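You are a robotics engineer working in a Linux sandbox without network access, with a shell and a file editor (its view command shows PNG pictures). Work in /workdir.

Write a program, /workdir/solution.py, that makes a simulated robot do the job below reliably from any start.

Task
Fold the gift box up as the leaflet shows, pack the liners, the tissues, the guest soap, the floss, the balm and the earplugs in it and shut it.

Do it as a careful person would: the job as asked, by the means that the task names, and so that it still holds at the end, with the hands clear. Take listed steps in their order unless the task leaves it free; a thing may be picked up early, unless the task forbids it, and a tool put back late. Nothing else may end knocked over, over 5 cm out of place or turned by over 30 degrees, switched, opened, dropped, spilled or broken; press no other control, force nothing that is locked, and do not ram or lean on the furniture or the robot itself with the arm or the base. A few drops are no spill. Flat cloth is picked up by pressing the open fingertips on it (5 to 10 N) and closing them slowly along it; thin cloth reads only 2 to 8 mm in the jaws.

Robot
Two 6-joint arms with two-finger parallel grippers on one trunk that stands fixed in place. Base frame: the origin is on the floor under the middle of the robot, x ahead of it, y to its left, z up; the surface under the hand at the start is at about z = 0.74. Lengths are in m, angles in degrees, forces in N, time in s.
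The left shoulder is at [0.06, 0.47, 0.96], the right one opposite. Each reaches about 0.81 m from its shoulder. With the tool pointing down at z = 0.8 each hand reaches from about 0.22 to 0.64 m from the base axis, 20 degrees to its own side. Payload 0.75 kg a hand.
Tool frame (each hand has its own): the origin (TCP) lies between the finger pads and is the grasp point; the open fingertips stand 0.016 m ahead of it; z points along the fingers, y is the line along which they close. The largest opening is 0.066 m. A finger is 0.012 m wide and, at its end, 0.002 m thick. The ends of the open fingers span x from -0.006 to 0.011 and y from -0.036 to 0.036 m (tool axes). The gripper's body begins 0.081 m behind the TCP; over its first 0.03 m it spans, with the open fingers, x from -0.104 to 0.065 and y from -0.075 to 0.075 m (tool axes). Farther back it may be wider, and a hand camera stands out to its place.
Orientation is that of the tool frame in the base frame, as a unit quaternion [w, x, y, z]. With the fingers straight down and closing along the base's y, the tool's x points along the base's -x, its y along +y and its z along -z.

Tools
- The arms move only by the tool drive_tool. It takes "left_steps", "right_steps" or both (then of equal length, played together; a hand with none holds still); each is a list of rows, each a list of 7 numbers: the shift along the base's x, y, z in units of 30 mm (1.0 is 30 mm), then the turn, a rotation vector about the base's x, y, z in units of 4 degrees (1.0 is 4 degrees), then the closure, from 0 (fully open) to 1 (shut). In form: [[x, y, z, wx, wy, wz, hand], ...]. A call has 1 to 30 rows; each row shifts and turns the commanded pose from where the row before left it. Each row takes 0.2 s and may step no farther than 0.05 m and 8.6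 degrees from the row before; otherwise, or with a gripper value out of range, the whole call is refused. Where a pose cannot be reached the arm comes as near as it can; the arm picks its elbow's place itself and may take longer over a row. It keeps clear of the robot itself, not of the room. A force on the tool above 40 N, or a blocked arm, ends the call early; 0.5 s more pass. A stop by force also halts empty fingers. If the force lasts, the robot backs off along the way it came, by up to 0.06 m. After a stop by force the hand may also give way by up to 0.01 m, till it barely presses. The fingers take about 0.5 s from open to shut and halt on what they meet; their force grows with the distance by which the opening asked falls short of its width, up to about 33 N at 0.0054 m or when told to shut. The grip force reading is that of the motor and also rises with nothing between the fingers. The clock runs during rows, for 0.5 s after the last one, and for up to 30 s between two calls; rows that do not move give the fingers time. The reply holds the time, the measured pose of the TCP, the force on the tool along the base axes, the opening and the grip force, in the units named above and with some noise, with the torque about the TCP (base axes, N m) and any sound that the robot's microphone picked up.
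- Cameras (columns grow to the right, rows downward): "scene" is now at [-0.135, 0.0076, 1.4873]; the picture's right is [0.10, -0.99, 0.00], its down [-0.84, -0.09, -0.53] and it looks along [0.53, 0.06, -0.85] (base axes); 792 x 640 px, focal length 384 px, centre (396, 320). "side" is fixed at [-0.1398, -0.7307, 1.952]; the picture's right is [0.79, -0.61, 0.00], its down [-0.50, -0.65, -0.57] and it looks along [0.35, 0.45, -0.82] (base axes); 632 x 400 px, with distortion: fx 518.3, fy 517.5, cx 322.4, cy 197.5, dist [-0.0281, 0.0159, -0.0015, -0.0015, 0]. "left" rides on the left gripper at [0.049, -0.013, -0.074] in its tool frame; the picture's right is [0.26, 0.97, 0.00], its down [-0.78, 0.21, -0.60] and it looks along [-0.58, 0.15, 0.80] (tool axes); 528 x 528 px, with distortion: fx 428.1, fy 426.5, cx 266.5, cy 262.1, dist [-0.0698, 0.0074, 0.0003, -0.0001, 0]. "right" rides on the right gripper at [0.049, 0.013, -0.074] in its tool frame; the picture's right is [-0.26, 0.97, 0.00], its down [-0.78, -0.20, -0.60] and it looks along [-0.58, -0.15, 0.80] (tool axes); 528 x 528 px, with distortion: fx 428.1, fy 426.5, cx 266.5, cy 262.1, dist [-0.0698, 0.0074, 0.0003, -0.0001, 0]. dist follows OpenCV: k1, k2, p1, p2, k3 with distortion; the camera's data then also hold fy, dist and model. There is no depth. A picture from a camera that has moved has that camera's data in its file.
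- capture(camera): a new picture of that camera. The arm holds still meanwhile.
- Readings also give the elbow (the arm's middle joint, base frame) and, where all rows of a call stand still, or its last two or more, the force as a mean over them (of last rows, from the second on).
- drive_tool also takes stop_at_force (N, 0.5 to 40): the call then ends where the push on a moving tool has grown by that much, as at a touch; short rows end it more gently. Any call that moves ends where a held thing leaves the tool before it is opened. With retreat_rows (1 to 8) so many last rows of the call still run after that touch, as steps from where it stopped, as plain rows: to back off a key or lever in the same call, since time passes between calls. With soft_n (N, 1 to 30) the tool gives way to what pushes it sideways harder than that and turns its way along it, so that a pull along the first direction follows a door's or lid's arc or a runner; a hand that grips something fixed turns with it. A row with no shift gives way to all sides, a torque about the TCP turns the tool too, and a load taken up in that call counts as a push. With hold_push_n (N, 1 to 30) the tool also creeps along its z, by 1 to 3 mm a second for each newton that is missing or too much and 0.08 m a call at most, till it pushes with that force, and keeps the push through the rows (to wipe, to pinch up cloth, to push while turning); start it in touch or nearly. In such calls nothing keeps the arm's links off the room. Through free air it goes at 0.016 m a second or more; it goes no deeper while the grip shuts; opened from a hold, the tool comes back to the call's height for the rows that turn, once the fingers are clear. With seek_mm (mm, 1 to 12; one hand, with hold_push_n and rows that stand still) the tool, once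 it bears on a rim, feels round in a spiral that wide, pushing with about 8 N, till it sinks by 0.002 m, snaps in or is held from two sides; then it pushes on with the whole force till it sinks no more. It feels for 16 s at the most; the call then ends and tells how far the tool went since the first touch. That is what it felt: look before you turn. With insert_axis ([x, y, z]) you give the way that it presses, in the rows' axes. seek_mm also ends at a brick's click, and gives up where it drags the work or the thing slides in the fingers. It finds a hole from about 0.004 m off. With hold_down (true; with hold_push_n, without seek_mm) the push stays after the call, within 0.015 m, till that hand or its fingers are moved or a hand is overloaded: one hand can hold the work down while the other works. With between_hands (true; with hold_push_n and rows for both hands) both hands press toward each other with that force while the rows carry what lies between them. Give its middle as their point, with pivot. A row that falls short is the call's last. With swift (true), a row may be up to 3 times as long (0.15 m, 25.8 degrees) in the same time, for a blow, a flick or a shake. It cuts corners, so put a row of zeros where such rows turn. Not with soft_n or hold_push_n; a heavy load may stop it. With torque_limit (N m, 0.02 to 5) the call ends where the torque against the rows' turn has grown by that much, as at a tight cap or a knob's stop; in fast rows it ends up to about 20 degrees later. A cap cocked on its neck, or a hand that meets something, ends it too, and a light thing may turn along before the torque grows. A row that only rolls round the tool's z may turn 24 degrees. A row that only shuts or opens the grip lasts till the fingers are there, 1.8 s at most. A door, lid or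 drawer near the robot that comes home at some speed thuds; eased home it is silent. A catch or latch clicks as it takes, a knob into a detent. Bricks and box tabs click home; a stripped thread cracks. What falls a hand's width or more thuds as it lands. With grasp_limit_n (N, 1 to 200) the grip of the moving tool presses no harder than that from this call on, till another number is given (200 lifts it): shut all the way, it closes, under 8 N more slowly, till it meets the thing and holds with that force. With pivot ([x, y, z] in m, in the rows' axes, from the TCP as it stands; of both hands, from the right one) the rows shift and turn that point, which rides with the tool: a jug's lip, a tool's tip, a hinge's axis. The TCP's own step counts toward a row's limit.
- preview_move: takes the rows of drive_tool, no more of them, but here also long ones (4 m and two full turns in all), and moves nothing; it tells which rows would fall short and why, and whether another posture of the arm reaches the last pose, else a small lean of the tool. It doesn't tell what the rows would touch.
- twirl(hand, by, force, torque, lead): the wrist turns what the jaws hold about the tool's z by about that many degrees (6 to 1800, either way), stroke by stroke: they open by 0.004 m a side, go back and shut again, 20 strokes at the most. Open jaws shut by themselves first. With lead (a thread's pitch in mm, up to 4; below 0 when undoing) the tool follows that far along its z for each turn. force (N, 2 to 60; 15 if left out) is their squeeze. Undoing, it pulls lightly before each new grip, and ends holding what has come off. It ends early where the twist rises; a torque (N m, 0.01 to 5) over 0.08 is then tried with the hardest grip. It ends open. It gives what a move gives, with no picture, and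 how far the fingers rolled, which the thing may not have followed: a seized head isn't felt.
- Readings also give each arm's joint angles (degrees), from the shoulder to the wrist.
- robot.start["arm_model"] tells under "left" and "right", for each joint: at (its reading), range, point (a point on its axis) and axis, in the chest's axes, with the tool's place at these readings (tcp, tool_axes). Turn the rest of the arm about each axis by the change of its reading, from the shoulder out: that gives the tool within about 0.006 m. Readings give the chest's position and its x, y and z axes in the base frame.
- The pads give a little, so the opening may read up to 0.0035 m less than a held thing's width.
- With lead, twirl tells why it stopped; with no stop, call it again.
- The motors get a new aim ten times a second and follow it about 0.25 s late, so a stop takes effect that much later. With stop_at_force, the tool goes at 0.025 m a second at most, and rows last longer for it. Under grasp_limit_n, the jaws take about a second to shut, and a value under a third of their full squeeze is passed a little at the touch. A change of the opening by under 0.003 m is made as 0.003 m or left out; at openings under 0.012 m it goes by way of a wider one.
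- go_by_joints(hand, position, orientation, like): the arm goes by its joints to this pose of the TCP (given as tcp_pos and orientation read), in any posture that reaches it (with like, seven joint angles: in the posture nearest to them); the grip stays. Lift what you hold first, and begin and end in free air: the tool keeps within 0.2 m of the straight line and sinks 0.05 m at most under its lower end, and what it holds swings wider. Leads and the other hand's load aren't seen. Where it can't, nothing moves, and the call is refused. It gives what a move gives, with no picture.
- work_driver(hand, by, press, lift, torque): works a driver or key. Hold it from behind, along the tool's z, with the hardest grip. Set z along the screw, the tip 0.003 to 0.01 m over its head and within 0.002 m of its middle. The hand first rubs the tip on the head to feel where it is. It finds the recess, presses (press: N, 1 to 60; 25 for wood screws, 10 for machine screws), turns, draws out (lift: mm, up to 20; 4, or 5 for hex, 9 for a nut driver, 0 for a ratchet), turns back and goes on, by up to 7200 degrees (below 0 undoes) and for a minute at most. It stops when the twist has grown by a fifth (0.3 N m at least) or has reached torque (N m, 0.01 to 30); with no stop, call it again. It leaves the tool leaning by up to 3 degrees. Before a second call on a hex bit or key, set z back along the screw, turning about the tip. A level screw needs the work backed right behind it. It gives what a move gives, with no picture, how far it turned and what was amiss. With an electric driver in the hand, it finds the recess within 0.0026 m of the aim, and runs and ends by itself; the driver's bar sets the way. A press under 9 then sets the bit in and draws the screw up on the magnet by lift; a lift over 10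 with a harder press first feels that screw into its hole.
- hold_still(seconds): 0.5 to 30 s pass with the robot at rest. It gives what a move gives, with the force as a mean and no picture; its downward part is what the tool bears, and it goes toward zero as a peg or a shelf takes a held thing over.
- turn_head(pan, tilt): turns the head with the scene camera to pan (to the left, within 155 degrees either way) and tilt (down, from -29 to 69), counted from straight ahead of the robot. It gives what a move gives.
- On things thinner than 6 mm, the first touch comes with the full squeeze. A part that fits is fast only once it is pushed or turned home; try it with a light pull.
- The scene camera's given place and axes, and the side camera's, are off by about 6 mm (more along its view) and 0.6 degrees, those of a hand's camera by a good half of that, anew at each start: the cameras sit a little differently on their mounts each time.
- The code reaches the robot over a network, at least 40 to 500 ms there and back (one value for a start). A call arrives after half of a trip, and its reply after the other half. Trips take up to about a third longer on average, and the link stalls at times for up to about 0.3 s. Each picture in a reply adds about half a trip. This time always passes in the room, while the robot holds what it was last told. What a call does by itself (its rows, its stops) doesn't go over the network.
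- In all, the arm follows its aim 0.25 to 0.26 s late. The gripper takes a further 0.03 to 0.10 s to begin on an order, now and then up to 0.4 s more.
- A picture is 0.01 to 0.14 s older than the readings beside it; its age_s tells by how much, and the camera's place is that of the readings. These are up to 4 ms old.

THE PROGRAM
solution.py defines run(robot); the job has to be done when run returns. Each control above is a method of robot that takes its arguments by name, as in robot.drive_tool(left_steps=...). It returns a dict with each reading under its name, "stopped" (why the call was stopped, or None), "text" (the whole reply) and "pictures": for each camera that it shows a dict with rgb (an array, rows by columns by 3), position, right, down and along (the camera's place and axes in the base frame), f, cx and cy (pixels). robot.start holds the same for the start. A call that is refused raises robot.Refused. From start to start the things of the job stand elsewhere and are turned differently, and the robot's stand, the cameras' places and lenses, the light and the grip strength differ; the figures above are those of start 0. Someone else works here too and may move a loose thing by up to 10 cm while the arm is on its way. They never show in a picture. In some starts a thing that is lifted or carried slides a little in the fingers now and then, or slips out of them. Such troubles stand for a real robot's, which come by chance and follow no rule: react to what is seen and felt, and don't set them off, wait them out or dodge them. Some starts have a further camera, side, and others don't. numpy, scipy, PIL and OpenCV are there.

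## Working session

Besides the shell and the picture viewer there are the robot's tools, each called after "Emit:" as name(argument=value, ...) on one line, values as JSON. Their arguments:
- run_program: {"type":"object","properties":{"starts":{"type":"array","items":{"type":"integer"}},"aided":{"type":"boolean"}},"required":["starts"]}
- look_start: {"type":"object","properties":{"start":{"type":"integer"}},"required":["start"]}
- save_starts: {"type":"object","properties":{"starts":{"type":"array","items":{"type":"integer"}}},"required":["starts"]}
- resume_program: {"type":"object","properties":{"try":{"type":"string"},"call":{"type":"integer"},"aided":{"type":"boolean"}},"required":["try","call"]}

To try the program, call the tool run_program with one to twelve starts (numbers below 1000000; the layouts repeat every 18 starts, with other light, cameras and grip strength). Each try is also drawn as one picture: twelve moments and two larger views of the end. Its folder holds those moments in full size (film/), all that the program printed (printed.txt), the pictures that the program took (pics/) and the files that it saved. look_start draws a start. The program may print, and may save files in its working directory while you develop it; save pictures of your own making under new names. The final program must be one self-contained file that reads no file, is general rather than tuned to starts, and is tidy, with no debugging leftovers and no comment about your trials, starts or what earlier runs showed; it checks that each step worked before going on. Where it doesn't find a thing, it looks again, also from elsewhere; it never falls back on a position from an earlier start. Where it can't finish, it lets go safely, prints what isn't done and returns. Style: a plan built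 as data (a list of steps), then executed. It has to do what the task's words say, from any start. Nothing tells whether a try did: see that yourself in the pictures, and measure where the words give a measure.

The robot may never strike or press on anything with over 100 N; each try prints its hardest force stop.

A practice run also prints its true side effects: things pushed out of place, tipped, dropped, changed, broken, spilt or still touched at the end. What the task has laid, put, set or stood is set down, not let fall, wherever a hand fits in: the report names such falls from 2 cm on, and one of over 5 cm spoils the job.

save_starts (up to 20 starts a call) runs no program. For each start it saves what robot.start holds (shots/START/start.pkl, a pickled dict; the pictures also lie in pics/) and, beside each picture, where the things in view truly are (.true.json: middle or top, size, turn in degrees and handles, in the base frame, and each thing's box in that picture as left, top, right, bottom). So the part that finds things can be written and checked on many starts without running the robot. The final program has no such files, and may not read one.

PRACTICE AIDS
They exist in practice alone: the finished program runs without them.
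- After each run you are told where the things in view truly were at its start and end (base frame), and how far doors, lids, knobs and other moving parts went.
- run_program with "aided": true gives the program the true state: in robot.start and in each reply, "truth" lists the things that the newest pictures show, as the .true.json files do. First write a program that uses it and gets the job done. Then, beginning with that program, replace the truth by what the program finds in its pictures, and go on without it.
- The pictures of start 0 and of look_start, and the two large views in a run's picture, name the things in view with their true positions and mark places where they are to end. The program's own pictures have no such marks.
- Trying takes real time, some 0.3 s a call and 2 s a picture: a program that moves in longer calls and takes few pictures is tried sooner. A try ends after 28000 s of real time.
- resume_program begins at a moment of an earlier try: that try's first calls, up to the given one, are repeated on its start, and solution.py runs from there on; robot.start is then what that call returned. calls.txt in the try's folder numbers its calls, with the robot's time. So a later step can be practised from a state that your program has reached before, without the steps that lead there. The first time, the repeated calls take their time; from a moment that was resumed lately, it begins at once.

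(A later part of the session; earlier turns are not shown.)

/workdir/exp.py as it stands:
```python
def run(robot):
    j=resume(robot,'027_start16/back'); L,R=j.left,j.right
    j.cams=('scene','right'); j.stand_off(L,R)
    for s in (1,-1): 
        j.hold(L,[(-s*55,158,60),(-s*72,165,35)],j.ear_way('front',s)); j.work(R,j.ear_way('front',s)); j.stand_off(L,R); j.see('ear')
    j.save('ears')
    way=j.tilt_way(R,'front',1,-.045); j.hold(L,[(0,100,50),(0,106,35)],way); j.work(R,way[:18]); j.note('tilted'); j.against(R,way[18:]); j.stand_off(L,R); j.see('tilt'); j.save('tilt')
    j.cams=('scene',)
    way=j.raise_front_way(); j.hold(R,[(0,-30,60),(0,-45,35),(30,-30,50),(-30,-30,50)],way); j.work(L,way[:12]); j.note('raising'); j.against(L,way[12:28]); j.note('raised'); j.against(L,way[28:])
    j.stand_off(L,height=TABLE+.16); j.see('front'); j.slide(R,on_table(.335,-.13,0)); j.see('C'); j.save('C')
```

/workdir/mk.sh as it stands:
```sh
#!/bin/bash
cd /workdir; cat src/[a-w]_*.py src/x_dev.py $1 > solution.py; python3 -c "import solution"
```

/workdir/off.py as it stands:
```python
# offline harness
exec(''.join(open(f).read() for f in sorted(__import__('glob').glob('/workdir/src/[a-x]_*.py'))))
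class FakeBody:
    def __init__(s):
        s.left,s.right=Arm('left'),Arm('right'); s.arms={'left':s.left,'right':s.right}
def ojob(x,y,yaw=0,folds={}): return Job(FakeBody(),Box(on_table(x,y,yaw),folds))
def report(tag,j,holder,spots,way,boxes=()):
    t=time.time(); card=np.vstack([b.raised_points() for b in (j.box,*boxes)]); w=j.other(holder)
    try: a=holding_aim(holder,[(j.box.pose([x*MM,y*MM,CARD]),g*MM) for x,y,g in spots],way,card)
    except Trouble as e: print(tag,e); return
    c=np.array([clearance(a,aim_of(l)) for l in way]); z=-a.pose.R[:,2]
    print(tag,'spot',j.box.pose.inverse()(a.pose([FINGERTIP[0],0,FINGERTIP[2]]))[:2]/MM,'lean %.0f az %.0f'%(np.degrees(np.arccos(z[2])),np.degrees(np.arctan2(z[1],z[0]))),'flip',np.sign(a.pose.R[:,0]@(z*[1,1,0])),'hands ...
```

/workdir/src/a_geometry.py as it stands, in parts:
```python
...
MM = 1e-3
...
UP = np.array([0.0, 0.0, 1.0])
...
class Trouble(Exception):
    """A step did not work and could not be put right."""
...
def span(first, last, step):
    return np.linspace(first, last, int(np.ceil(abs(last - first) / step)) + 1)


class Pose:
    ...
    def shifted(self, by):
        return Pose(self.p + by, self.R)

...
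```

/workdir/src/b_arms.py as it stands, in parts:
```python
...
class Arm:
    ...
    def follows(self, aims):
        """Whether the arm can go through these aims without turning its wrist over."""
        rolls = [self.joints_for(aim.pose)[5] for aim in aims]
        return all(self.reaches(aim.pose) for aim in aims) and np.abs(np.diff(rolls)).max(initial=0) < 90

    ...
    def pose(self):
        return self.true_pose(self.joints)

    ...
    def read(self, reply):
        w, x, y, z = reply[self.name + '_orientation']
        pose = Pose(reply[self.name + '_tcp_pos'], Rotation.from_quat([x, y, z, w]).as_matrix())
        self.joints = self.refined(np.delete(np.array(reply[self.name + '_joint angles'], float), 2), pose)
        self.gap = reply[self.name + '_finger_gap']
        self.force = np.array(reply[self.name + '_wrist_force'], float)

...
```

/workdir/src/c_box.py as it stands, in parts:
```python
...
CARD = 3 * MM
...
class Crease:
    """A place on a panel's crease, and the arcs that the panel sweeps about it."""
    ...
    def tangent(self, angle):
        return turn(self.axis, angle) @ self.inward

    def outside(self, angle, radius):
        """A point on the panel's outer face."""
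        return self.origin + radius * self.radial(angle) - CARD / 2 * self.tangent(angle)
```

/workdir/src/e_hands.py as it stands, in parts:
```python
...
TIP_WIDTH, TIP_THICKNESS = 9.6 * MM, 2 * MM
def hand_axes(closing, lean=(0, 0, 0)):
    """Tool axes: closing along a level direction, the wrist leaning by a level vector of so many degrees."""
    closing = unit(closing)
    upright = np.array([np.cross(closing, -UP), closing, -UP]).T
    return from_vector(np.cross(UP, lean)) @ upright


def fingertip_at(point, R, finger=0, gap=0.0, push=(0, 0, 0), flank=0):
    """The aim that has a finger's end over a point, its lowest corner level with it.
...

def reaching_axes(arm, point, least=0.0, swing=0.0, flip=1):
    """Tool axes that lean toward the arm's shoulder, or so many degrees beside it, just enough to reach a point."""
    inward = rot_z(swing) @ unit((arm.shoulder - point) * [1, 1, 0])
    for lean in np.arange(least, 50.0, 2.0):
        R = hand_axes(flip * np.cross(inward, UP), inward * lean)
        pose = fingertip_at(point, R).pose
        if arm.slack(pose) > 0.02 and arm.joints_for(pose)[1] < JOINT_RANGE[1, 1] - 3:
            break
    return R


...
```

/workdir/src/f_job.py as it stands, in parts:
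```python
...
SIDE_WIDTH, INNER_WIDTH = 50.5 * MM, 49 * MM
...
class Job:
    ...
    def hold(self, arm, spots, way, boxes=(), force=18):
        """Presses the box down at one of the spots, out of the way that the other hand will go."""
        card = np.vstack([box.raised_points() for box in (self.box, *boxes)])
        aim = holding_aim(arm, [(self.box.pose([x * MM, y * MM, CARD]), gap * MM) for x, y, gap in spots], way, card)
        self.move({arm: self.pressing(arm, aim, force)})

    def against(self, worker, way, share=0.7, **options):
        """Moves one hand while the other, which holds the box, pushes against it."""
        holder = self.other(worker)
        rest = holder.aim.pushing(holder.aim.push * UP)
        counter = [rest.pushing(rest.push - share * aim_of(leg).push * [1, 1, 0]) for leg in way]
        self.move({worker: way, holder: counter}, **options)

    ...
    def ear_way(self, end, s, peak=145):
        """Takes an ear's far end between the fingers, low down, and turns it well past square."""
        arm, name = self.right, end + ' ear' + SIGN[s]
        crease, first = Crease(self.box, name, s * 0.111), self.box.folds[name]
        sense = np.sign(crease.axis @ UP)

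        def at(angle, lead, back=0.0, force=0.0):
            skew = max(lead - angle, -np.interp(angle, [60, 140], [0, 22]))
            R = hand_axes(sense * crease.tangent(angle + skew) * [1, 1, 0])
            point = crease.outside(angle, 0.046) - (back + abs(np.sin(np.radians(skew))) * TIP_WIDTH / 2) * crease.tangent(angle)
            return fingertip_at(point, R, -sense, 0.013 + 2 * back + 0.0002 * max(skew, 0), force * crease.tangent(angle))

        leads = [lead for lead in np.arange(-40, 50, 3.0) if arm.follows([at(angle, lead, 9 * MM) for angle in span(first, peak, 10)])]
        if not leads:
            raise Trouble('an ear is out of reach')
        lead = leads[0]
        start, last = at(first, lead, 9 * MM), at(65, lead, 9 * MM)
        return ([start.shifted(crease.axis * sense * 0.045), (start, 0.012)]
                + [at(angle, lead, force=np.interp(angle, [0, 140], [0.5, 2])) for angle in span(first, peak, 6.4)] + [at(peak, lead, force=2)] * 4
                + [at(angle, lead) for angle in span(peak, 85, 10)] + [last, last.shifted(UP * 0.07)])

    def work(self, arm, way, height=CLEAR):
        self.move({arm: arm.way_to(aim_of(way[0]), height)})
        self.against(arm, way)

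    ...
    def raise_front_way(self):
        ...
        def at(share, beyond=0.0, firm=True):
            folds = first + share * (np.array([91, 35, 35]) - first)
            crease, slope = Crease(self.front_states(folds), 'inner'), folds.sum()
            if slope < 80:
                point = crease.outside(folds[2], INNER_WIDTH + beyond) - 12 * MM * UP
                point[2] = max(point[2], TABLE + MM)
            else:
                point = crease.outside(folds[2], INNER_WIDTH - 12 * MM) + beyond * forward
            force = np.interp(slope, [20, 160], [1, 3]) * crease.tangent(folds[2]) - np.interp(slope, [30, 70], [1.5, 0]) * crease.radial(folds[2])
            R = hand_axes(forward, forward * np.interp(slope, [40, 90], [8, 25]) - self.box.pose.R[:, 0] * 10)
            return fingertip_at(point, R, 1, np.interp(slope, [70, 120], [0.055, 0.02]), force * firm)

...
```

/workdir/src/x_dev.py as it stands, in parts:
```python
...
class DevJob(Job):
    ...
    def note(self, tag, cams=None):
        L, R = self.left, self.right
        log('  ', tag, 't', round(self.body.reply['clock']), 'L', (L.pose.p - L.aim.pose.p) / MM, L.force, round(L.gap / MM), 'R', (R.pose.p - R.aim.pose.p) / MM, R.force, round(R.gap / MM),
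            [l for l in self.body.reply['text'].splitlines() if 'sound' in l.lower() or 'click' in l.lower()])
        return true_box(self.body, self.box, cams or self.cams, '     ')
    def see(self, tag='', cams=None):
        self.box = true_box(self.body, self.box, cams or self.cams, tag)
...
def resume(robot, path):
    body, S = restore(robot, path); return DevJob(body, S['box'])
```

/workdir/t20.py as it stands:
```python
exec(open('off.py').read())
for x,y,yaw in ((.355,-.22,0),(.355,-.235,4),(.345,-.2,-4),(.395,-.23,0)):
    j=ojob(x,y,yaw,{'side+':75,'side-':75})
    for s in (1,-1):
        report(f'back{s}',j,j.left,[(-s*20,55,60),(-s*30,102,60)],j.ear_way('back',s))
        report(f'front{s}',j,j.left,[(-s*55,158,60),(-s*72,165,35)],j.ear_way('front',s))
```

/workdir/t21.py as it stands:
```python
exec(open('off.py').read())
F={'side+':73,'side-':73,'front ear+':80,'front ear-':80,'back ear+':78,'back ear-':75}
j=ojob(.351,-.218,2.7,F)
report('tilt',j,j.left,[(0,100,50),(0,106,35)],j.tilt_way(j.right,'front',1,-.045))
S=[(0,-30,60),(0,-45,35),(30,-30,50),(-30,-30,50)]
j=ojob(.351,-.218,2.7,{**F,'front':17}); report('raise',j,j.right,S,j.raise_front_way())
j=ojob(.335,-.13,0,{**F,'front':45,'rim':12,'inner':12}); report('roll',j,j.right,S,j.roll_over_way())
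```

```bash
cd /workdir; python3 - <<'EOF'
s=open('src/f_job.py').read()
s=s.replace("R = hand_axes(sense * crease.tangent(angle + skew) * [1, 1, 0])","R = hand_axes(-sense * crease.tangent(angle + skew) * [1, 1, 0])").replace("return fingertip_at(point, R, -sense, 0.013","return fingertip_at(point, R, sense, 0.013")
s=s.replace("""            R = hand_axes(forward, forward * np.interp(slope, [40, 90], [8, 25]) - self.box.pose.R[:, 0] * 10)
""","""            R = reaching_axes(self.left, point, np.interp(slope, [40, 90], [6, 24]), closing=forward)
""")
open('src/f_job.py','w').write(s)
s=open('src/e_hands.py').read()
s=s.replace("def reaching_axes(arm, point, least=0.0, swing=0.0, flip=1):","def reaching_axes(arm, point, least=0.0, swing=0.0, flip=1, closing=None):")
s=s.replace("R = hand_axes(flip * np.cross(inward, UP), inward * lean)","R = hand_axes(flip * (np.cross(inward, UP) if closing is None else closing), inward * lean)").replace("np.arange(least, 50.0, 2.0)","np.arange(least, 50.0, 1.5)")
open('src/e_hands.py','w').write(s)
EOF
sed -i "s/        lead = leads\[0\]/        lead = leads[0]; print('lead', lead)/" src/f_job.py;  python3 t20.py | grep -A1 -v 'lead -40' | grep -v '^--' | cut -c1-130; sed -i "s/; print('lead', lead)//" src/f_job.py; python3 t21.py; ./mk.sh exp.py
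```

```text
back1 spot [-20.  55.] lean 31 az 98 flip -1.0 hands/deck [35 68] card 24 unreach [] 39 0.2s
lead -40.0
front1 spot [-72. 165.] lean 24 az 98 flip 1.0 hands/deck [36 20] card 26 unreach [] 39 0.2s
lead -40.0
back-1 spot [ 30. 102.] lean 25 az 119 flip 1.0 hands/deck [53 13] card 40 unreach [] 39 0.2s
lead 38.0
front-1 spot [ 72. 165.] lean 27 az 75 flip 1.0 hands/deck [35 12] card 24 unreach [] 39 0.2s
lead -40.0
back1 spot [-30. 102.] lean 21 az 113 flip 1.0 hands/deck [35 46] card 20 unreach [] 39 0.2s
lead -40.0
front1 spot [-55. 158.] lean 36 az 98 flip 1.0 hands/deck [32 23] card 25 unreach [] 39 0.2s
tilt spot [  0. 100.] lean 19 az 101 flip -1.0 hands/deck [49 81] card 14 unreach [] 36 0.2s
raise spot [  0. -30.] lean 36 az -113 flip -1.0 hands/deck [38 66] card 13 unreach [] 37 0.3s
roll spot [  0. -45.] lean 36 az -118 flip -1.0 hands/deck [18 43] card 8 unreach [] 33 0.3sTraceback (most recent call last):
  File "/workdir/t20.py", line 5, in <module>
    report(f'back{s}',j,j.left,[(-s*20,55,60),(-s*30,102,60)],j.ear_way('back',s))
                                                              ~~~~~~~~~^^^^^^^^^^
  File "<string>", line 826, in ear_way
Trouble: an ear is out of reach
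```

```bash
cd /workdir; python3 - <<'EOF'
s=open('src/f_job.py').read()
a=s.index("        def at(angle, lead, back"); b=s.index("    def work(")
s=s[:a]+'''        def at(angle, limits, back=0.0, force=0.0):
            skew = np.clip(angle - np.interp(angle, [60, 140], [0, 22]), *limits) - angle
            R = hand_axes(-sense * crease.tangent(angle + skew) * [1, 1, 0])
            point = crease.outside(angle, 0.046) - (back + abs(np.sin(np.radians(skew))) * TIP_WIDTH / 2) * crease.tangent(angle)
            return fingertip_at(point, R, sense, 0.013 + 2 * back + 0.0002 * max(skew, 0), force * crease.tangent(angle))

        choices = [limits for cut in range(0, 55, 3) for limits in ((cut - 3, 180), (-10, 125 - cut))]
        limits = next((limits for limits in choices if arm.follows([at(angle, limits) for angle in span(first, peak, 10)]
                                                                    + [at(first, limits, 9 * MM)])), None)
        if limits is None:
            raise Trouble('an ear is out of reach')
        start, last = at(first, limits, 9 * MM), at(65, limits, 9 * MM)
        return ([start.shifted(crease.axis * sense * 0.045), (start, 0.012)]
                + [at(angle, limits, force=np.interp(angle, [0, 140], [0.5, 2])) for angle in span(first, peak, 6.4)] + [at(peak, limits, force=2)] * 4
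                + [at(angle, limits) for angle in span(peak, 85, 10)] + [last, last.shifted(UP * 0.07)])

'''+s[b:]
s=s.replace("if arm.follows([at(angle, limits) for angle in span(first, peak, 10)]\n                                                                    + [at(first, limits, 9 * MM)])), None)","if arm.follows([at(first, limits, 9 * MM)] + [at(angle, limits) for angle in span(first, peak, 10)])), None)")
open('src/f_job.py','w').write(s)
EOF
python3 t20.py | cut -c1-130;  ./mk.sh exp.py
```

```text
back1 spot [-20.  55.] lean 31 az 98 flip -1.0 hands/deck [35 68] card 24 unreach [] 39 0.2s
front1 spot [-72. 165.] lean 24 az 98 flip 1.0 hands/deck [36 20] card 26 unreach [] 39 0.2s
back-1 spot [ 30. 102.] lean 25 az 119 flip 1.0 hands/deck [53 13] card 40 unreach [] 39 0.3s
front-1 spot [ 72. 165.] lean 27 az 75 flip 1.0 hands/deck [35 12] card 24 unreach [] 39 0.2s
back1 spot [-30. 102.] lean 21 az 113 flip 1.0 hands/deck [35 46] card 20 unreach [] 39 0.3s
front1 spot [-55. 158.] lean 36 az 98 flip 1.0 hands/deck [32 23] card 25 unreach [] 39 0.2s
back-1 spot [ 30. 102.] lean 27 az 118 flip 1.0 hands/deck [60 15] card 39 unreach [] 39 0.3s
front-1 spot [ 72. 165.] lean 28 az 74 flip 1.0 hands/deck [35  7] card 23 unreach [] 39 0.2s
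back1 spot [-20.  55.] lean 24 az 129 flip -1.0 hands/deck [37 31] card 16 unreach [] 39 0.2s
front1 spot [-72. 165.] lean 12 az 99 flip -1.0 hands/deck [35 23] card 21 unreach [] 39 0.2s
back-1 spot [ 30. 102.] lean 19 az 119 flip 1.0 hands/deck [40  4] card 39 unreach [] 39 0.3s
front-1 spot [ 72. 165.] lean 36 az 96 flip 1.0 hands/deck [38 12] card 33 unreach [] 39 0.2s
back1 spot [-30. 102.] lean 25 az 117 flip 1.0 hands/deck [47 86] card 14 unreach [] 39 0.2s
front1 spot [-55. 158.] lean 24 az 132 flip -1.0 hands/deck [35 35] card 13 unreach [] 39 0.2s
back-1 spot [ 30. 102.] lean 34 az 121 flip 1.0 hands/deck [60 39] card 43 unreach [] 39 0.3s
front-1 spot [ 72. 165.] lean 30 az 97 flip 1.0 hands/deck [35 21] card 33 unreach [] 39 0.3s
```

Emit:
resume_program(try="027_start16", call=162, aided=true)

```text
start 16: the program ran to its end; ended at 519 s after 43 calls; force stops 0; side effects: care box is still touched; picture: runs/029_start16/film.png
truly, at the start (base frame, m): gift box middle [0.339, -0.138, 0.741], turned -178.0 degrees; liners middle [0.446, 0.136, 0.757], turned -178.0 degrees; gift box inside top [0.339, -0.139, 0.743], turned -178.0 degrees; tissues middle [0.365, 0.212, 0.757], turned -174.0 degrees; guest soap middle [0.444, 0.214, 0.754], turned 178.0 degrees; floss middle [0.29, 0.132, 0.752], turned 87.0 degrees; balm middle [0.368, 0.134, 0.753], turned 102.0 degrees; earplugs middle [0.288, 0.21, 0.756], turned -176.0 degrees; gift box front wall middle [0.336, -0.036, 0.741], turned to -0.0 degrees (shut 90.0, open 0.0); gift box wall top middle [0.336, -0.008, 0.741], turned to -0.0 degrees (shut 90.0, open 0.0); gift box inner wall middle [0.335, 0.02, 0.741], turned to -0.0 degrees (shut 90.0, open 0.0); gift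 box left front ear middle [0.463, -0.032, 0.741], turned to -0.0 degrees (shut 90.0, open 0.0); goods tray middle [0.367, 0.173, 0.746], turned 92.0 degrees; gift box right front ear middle [0.21, -0.039, 0.741], turned to -0.0 degrees (shut 90.0, open 0.0); gift box left side middle [0.466, -0.134, 0.741], turned to 0.0 degrees (shut 90.0, open 0.0); gift box right side middle [0.213, -0.141, 0.741], turned to 0.0 degrees (shut 90.0, open 0.0)
truly, at the end (base frame, m): gift box middle [0.339, -0.135, 0.741], turned -179.0 degrees; liners middle [0.446, 0.136, 0.757], turned -178.0 degrees; gift box inside top [0.339, -0.136, 0.743], turned -179.0 degrees; tissues middle [0.365, 0.212, 0.757], turned -174.0 degrees; guest soap middle [0.444, 0.214, 0.754], turned 178.0 degrees; floss middle [0.29, 0.132, 0.752], turned 87.0 degrees; balm middle [0.368, 0.134, 0.753], turned 102.0 degrees; earplugs middle [0.288, 0.21, 0.756], turned -176.0 degrees; gift box back wall middle [0.342, -0.236, 0.742], turned to 0.2 degrees (shut 90.0, open 0.0); gift box right back ear middle [0.254, -0.219, 0.775], turned to 70.5 degrees (shut 90.0, open 0.0); gift box left back ear middle [0.428, -0.214, 0.775], turned to 72.0 degrees (shut 90.0, open 0.0); gift box right side middle [0.228, -0.137, 0.765], turned to 66.2 degrees (shut 90.0, open 0.0); gift box left side middle [0.451, -0.132, 0.765], turned to 66.8 degrees (shut 90.0, open 0.0); gift box inner wall middle [0.336, -0.01, 0.807], turned to 1.0 degrees (shut 90.0, open 0.0); gift box lid middle [0.344, -0.333, 0.742], turned to -0.2 degrees (shut 90.0, open 0.0); gift box front wall middle [0.337, -0.041, 0.76], turned to 48.8 degrees (shut 90.0, open 0.0)
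truly, parts that move: gift box front wall turns from 90 (shut) to 0 (open) degrees: -0 at the start, -0.2 to 102.9 on the way, 48.8 at the end; gift box wall top turns from 90 (shut) to 0 (open) degrees: -0 at the start, -0.1 to 28.3 on the way, 11.8 at the end; gift box inner wall turns from 90 (shut) to 0 (open) degrees: -0 at the start, -0 to 12.7 on the way, 1 at the end; gift box left front ear turns from 90 (shut) to 0 (open) degrees: -0 at the start, -0.1 to 137.4 on the way, 78.5 at the end; gift box right front ear turns from 90 (shut) to 0 (open) degrees: -0 at the start, -1 to 141 on the way, 136.5 at the end; gift box left side turns from 90 (shut) to 0 (open) degrees: 0 at the start, 0 to 85.4 on the way, 66.8 at the end; gift box right side turns from 90 (shut) to 0 (open) degrees: 0 at the start, 0 to 76.1 on the way, 66.2 at the end; gift box right back ear turns from 90 (shut) to 0 (open) degrees: 71.2 at the start, 70.5 to 71.2 on the way, 70.5 at the end
```

```bash
cd /workdir; ./lg
```

```text
ear call 172 box [ 352.1 -216.8] 3.0 tilt 0 {'back ear-': 71.1}
   CLOSE hands/deck [35  5] at [11  1] of 39
   UNREACHABLE right [9]
ear call 182 box [ 353.9 -215.4] 4.4 tilt 0 {'back ear-': 71.0}
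saved ears at call 182
   tilted t 480 L [ 1.8 -1.  -0.5] [-1.2  3.5 18.6] 50 R [-3.5  1.2 -1.4] [-16.9 -11.4  -2.9] 2 []
      call 187 box [ 356.5 -199. ] 5.6 tilt 40 {'front': 39.5, 'back ear+': 76.5, 'side+': 85.4, 'front ear+': 80.8, 'front ear-': 74.2, 'back': -1.6}
tilt call 192 box [ 356.8 -211.7] 6.0 tilt 0 {'front': 8.2, 'back ear-': 71.0}
saved tilt at call 192
   raising t 505 L [2.9 1.4 2.3] [ 11.5 -18.7  -2. ] 51 R [1.1 1.4 0.6] [-4.6 -3.4 23. ] 35 []
      call 196 box [ 357.8 -211.9] 5.8 tilt 0 {'inner': 8.7, 'rim': 9.7, 'back ear+': 72.0, 'front': 51.2, 'back ear-': 71.0, 'front ear+': 78.0, 'front ear-': 74.2}
   raised t 509 L [1.6 0.2 2.6] [-7.5 19.   5.5] 20 R [1.4 1.5 0.4] [-8.9 -4.9 24.6] 35 []
      call 198 box [ 358.3 -211.8] 5.9 tilt 0 {'inner': 12.7, 'rim': 28.3, 'front': 102.9, 'back ear+': 72.0, 'back ear-': 71.0, 'front ear+': 137.1, 'front ear-': 136.5}
front call 202 box [ 358.2 -211.7] 6.0 tilt 0 {'back ear+': 72.0, 'back ear-': 71.0, 'side+': 66.8, 'side-': 66.2, 'front': 53.6, 'front ear+': 78.5}
C call 205 box [ 339.3 -134.5] 1.3 tilt 0 {'back ear-': 70.5, 'back ear+': 72.0, 'side-': 66.2, 'side+': 66.8, 'inner': 1.0, 'front': 48.8}
saved C at call 205
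```

```bash
cd /workdir; cat > exp.py <<'EOF'
def run(robot):
    j=resume(robot,'026_start16/sides'); L,R=j.left,j.right
    j.cams=('scene','right'); s=1
    def sway(peak,wait=10):
        crease=Crease(j.box,'side+',-.0)
        def at(angle,firm=True):
            Rm=hand_axes(j.box.pose.R[:,0],crease.out*14)
            return fingertip_at(crease.outside(angle,SIDE_WIDTH-11*MM),Rm,s,.02,4.5*crease.tangent(angle)*firm)
        return [at(62,0).shifted(UP*.03),at(62,0)]+[at(a) for a in span(70,peak,8)]+[at(peak)]*wait, [at(a,0) for a in span(peak,62,15)]+[at(62,0).shifted(UP*.07)]
    j.hold(L,[(-40,102,60),(-55,158,60)],sway(160)[0])
    for peak in (148,158,168):
        a,b=sway(peak); j.work(R,a); j.note('peak %d'%peak); j.against(R,b); j.see('set')
    crease=Crease(j.box,'side+',0); a0=j.box.folds['side+']
    def inn(angle): return fingertip_at(crease.outside(angle,.04)+CARD*crease.tangent(angle),hand_axes(j.box.pose.R[:,0],-crease.out*3),-1,.03)
    for d in (10,20,35):
        j.work(R,[inn(a0+12).shifted(UP*.03),inn(a0+12)]+[inn(a) for a in span(a0,a0-d,6)]+[inn(a0-d)]*5); j.note('out %d'%d); j.against(R,[inn(a0+12),inn(a0+12).shifted(UP*.05)]); j.see('set')
EOF
./mk.sh exp.py
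```

```text
(no output)
```

Emit:
resume_program(try="026_start16", call=132, aided=true)

```text
start 16: the program ran to its end; ended at 403 s after 43 calls; force stops 0; side effects: care box front is still touched; picture: runs/030_start16/film.png
truly, at the start (base frame, m): gift box middle [0.339, -0.138, 0.741], turned -178.0 degrees; liners middle [0.446, 0.136, 0.757], turned -178.0 degrees; gift box inside top [0.339, -0.139, 0.743], turned -178.0 degrees; tissues middle [0.365, 0.212, 0.757], turned -174.0 degrees; guest soap middle [0.444, 0.214, 0.754], turned 178.0 degrees; floss middle [0.29, 0.132, 0.752], turned 87.0 degrees; balm middle [0.368, 0.134, 0.753], turned 102.0 degrees; earplugs middle [0.288, 0.21, 0.756], turned -176.0 degrees; gift box front wall middle [0.336, -0.036, 0.741], turned to -0.0 degrees (shut 90.0, open 0.0); gift box wall top middle [0.336, -0.008, 0.741], turned to -0.0 degrees (shut 90.0, open 0.0); gift box inner wall middle [0.335, 0.02, 0.741], turned to -0.0 degrees (shut 90.0, open 0.0); gift box left front ear middle [0.463, -0.032, 0.741], turned to -0.0 degrees (shut 90.0, open 0.0); goods tray middle [0.367, 0.173, 0.746], turned 92.0 degrees; gift box right front ear middle [0.21, -0.039, 0.741], turned to -0.0 degrees (shut 90.0, open 0.0); gift box left side middle [0.466, -0.134, 0.741], turned to 0.0 degrees (shut 90.0, open 0.0); gift box right side middle [0.213, -0.141, 0.741], turned to 0.0 degrees (shut 90.0, open 0.0)
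truly, at the end (base frame, m): gift box middle [0.353, -0.223, 0.741], turned -178.0 degrees; liners middle [0.446, 0.136, 0.757], turned -178.0 degrees; gift box inside top [0.353, -0.225, 0.743], turned -178.0 degrees; tissues middle [0.365, 0.212, 0.757], turned -174.0 degrees; guest soap middle [0.444, 0.214, 0.754], turned 178.0 degrees; floss middle [0.29, 0.132, 0.752], turned 87.0 degrees; balm middle [0.368, 0.134, 0.753], turned 102.0 degrees; earplugs middle [0.288, 0.21, 0.756], turned -176.0 degrees; gift box front wall middle [0.349, -0.121, 0.741], turned to -0.1 degrees (shut 90.0, open 0.0); gift box wall top middle [0.347, -0.093, 0.741], turned to 0.5 degrees (shut 90.0, open 0.0); gift box inner wall middle [0.346, -0.065, 0.742], turned to 0.0 degrees (shut 90.0, open 0.0); gift box right front ear middle [0.24, -0.125, 0.766], turned to -1.0 degrees (shut 90.0, open 0.0); gift box left side middle [0.464, -0.218, 0.765], turned to 68.3 degrees (shut 90.0, open 0.0); gift box right side middle [0.245, -0.228, 0.766], turned to 75.5 degrees (shut 90.0, open 0.0); gift box left back ear middle [0.47, -0.319, 0.764], turned to -4.2 degrees (shut 90.0, open 0.0); gift box left front ear middle [0.461, -0.116, 0.764], turned to -4.1 degrees (shut 90.0, open 0.0)
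truly, parts that move: gift box front wall turns from 90 (shut) to 0 (open) degrees: -0 at the start, -0.1 to -0 on the way, -0.1 at the end; gift box wall top turns from 90 (shut) to 0 (open) degrees: -0 at the start, -0 to 0.5 on the way, 0.5 at the end; gift box inner wall turns from 90 (shut) to 0 (open) degrees: -0 at the start, -0 to -0 on the way, 0 at the end; gift box left front ear turns from 90 (shut) to 0 (open) degrees: -0 at the start, -19.5 to -0 on the way, -4.1 at the end; gift box right front ear turns from 90 (shut) to 0 (open) degrees: -0 at the start, -1.1 to -0 on the way, -1 at the end; gift box left side turns from 90 (shut) to 0 (open) degrees: 0 at the start, 0 to 145.4 on the way, 68.3 at the end; gift box right side turns from 90 (shut) to 0 (open) degrees: 0 at the start, 0 to 75.6 on the way, 75.5 at the end; gift box lid turns from 90 (shut) to 0 (open) degrees: 0 at the start, 0 to 0 on the way, -0 at the end
```

```bash
cd /workdir; ./lg | cut -c1-200
```

```text
   peak 148 t 359 L [-0.1 -2.2 -0.2] [-5.3  6.9 17.6] 60 R [1.8 2.9 2.9] [ 5.4  2.5 10. ] 20 []
      call 137 box [ 353.  -222.9] 2.6 tilt 0 {'side+': 139.2, 'front ear-': -1.0, 'back ear+': -6.5, 'front ear+': -6.4, 'side-': 75.6}
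set call 140 box [ 353.  -222.9] 2.6 tilt 0 {'front ear-': -1.0, 'side+': 81.3, 'side-': 75.6, 'back ear+': -0.7, 'front ear+': -0.7}
   peak 158 t 369 L [-0.  -2.2 -0.4] [-4.7  5.2 20. ] 60 R [3.1 2.5 6.4] [ 7.8  0.9 14.1] 20 []
      call 144 box [ 352.9 -222.7] 2.5 tilt 0 {'side+': 143.3, 'front ear-': -1.0, 'back ear+': -14.7, 'front ear+': -14.5}
set call 147 box [ 353.  -222.9] 2.6 tilt 0 {'front ear-': -1.0, 'side+': 84.1, 'side-': 75.5, 'back ear+': -1.9, 'front ear+': -1.5}
   peak 168 t 380 L [-0.1 -2.3 -0.4] [-1.9  5.6 20.8] 60 R [ 5.4  3.  10.9] [ 5.9  3.3 18.2] 20 []
      call 151 box [ 353.  -222.9] 2.4 tilt 0 {'side+': 145.4, 'front ear-': -1.0, 'back ear+': -19.8, 'front ear+': -19.5}
set call 154 box [ 352.9 -223.1] 2.4 tilt 0 {'front ear-': -1.0, 'side+': 83.6, 'side-': 75.5, 'back ear+': -6.4, 'front ear+': -6.2}
   out 10 t 388 L [-0.1 -2.4 -0.3] [ 0.7  1.6 19.8] 60 R [0.3 0.1 0.9] [-11.7  -4.9   1.7] 30 []
      call 158 box [ 352.9 -222.9] 2.5 tilt 0 {'side+': 69.5, 'front ear-': -1.0, 'back ear+': -6.3, 'front ear+': -6.2, 'side-': 75.5}
set call 161 box [ 352.9 -222.9] 2.5 tilt 0 {'front ear-': -1.0, 'side+': 69.0, 'side-': 75.5, 'back ear+': -6.3, 'front ear+': -6.2}
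   out 20 t 394 L [-0.2 -2.5 -0.4] [-3.7  9.9 19. ] 60 R [0.4 0.1 1.8] [-11.9  -5.4   2. ] 30 []
      call 165 box [ 353. -223.] 2.5 tilt 0 {'side+': 60.5, 'front ear-': -1.0, 'back ear+': -6.3, 'front ear+': -6.2, 'side-': 75.5}
set call 168 box [ 352.9 -222.9] 2.5 tilt 0 {'front ear-': -1.0, 'side+': 68.7, 'side-': 75.5, 'back ear+': -6.3, 'front ear+': -6.2}
   out 35 t 400 L [-0.1 -2.6 -0.4] [-2.3  7.1 18.4] 60 R [0.4 1.  0.7] [-12.7  -6.3   2. ] 30 []
      call 172 box [ 353. -223.] 2.5 tilt 0 {'side+': 46.5, 'front ear-': -1.0, 'back ear+': -4.4, 'front ear+': -4.2, 'side-': 75.5}
set call 175 box [ 353.  -222.9] 2.5 tilt 0 {'front ear-': -1.0, 'side+': 68.3, 'side-': 75.5, 'back ear+': -4.2, 'front ear+': -4.1}
```

```bash
cd /workdir; ls; ls runs | tail -5; wc -l src/*.py; cat mk.sh lg
```

```text
allv.pkl
cal_003_start13.pkl
cal_003_start16.pkl
cal_003_start6.pkl
dev.py
exp.py
kin.py
lg
lib0.py
mk.sh
off.py
pics
runs
sheet.py
shots
show.py
solution.py
src
start0
t1.py
t10.py
t11.py
t12.py
t13.py
t14.py
t15.py
t16.py
t2.py
t20.py
t21.py
t3.py
t4.py
t5.py
t6.py
t7.py
t8.py
t9.py
v
026_start16
027_start16
028_start16
029_start16
030_start16
  106 src/a_geometry.py
  235 src/b_arms.py
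  128 src/c_box.py
  195 src/d_sight.py
   76 src/e_hands.py
  145 src/f_job.py
  136 src/x_dev.py
 1021 total
#!/bin/bash
cd /workdir; cat src/[a-w]_*.py src/x_dev.py $1 > solution.py; python3 -c "import solution"
#!/bin/bash
cat $(ls -dt /workdir/runs/* | head -1)/log.txt
```

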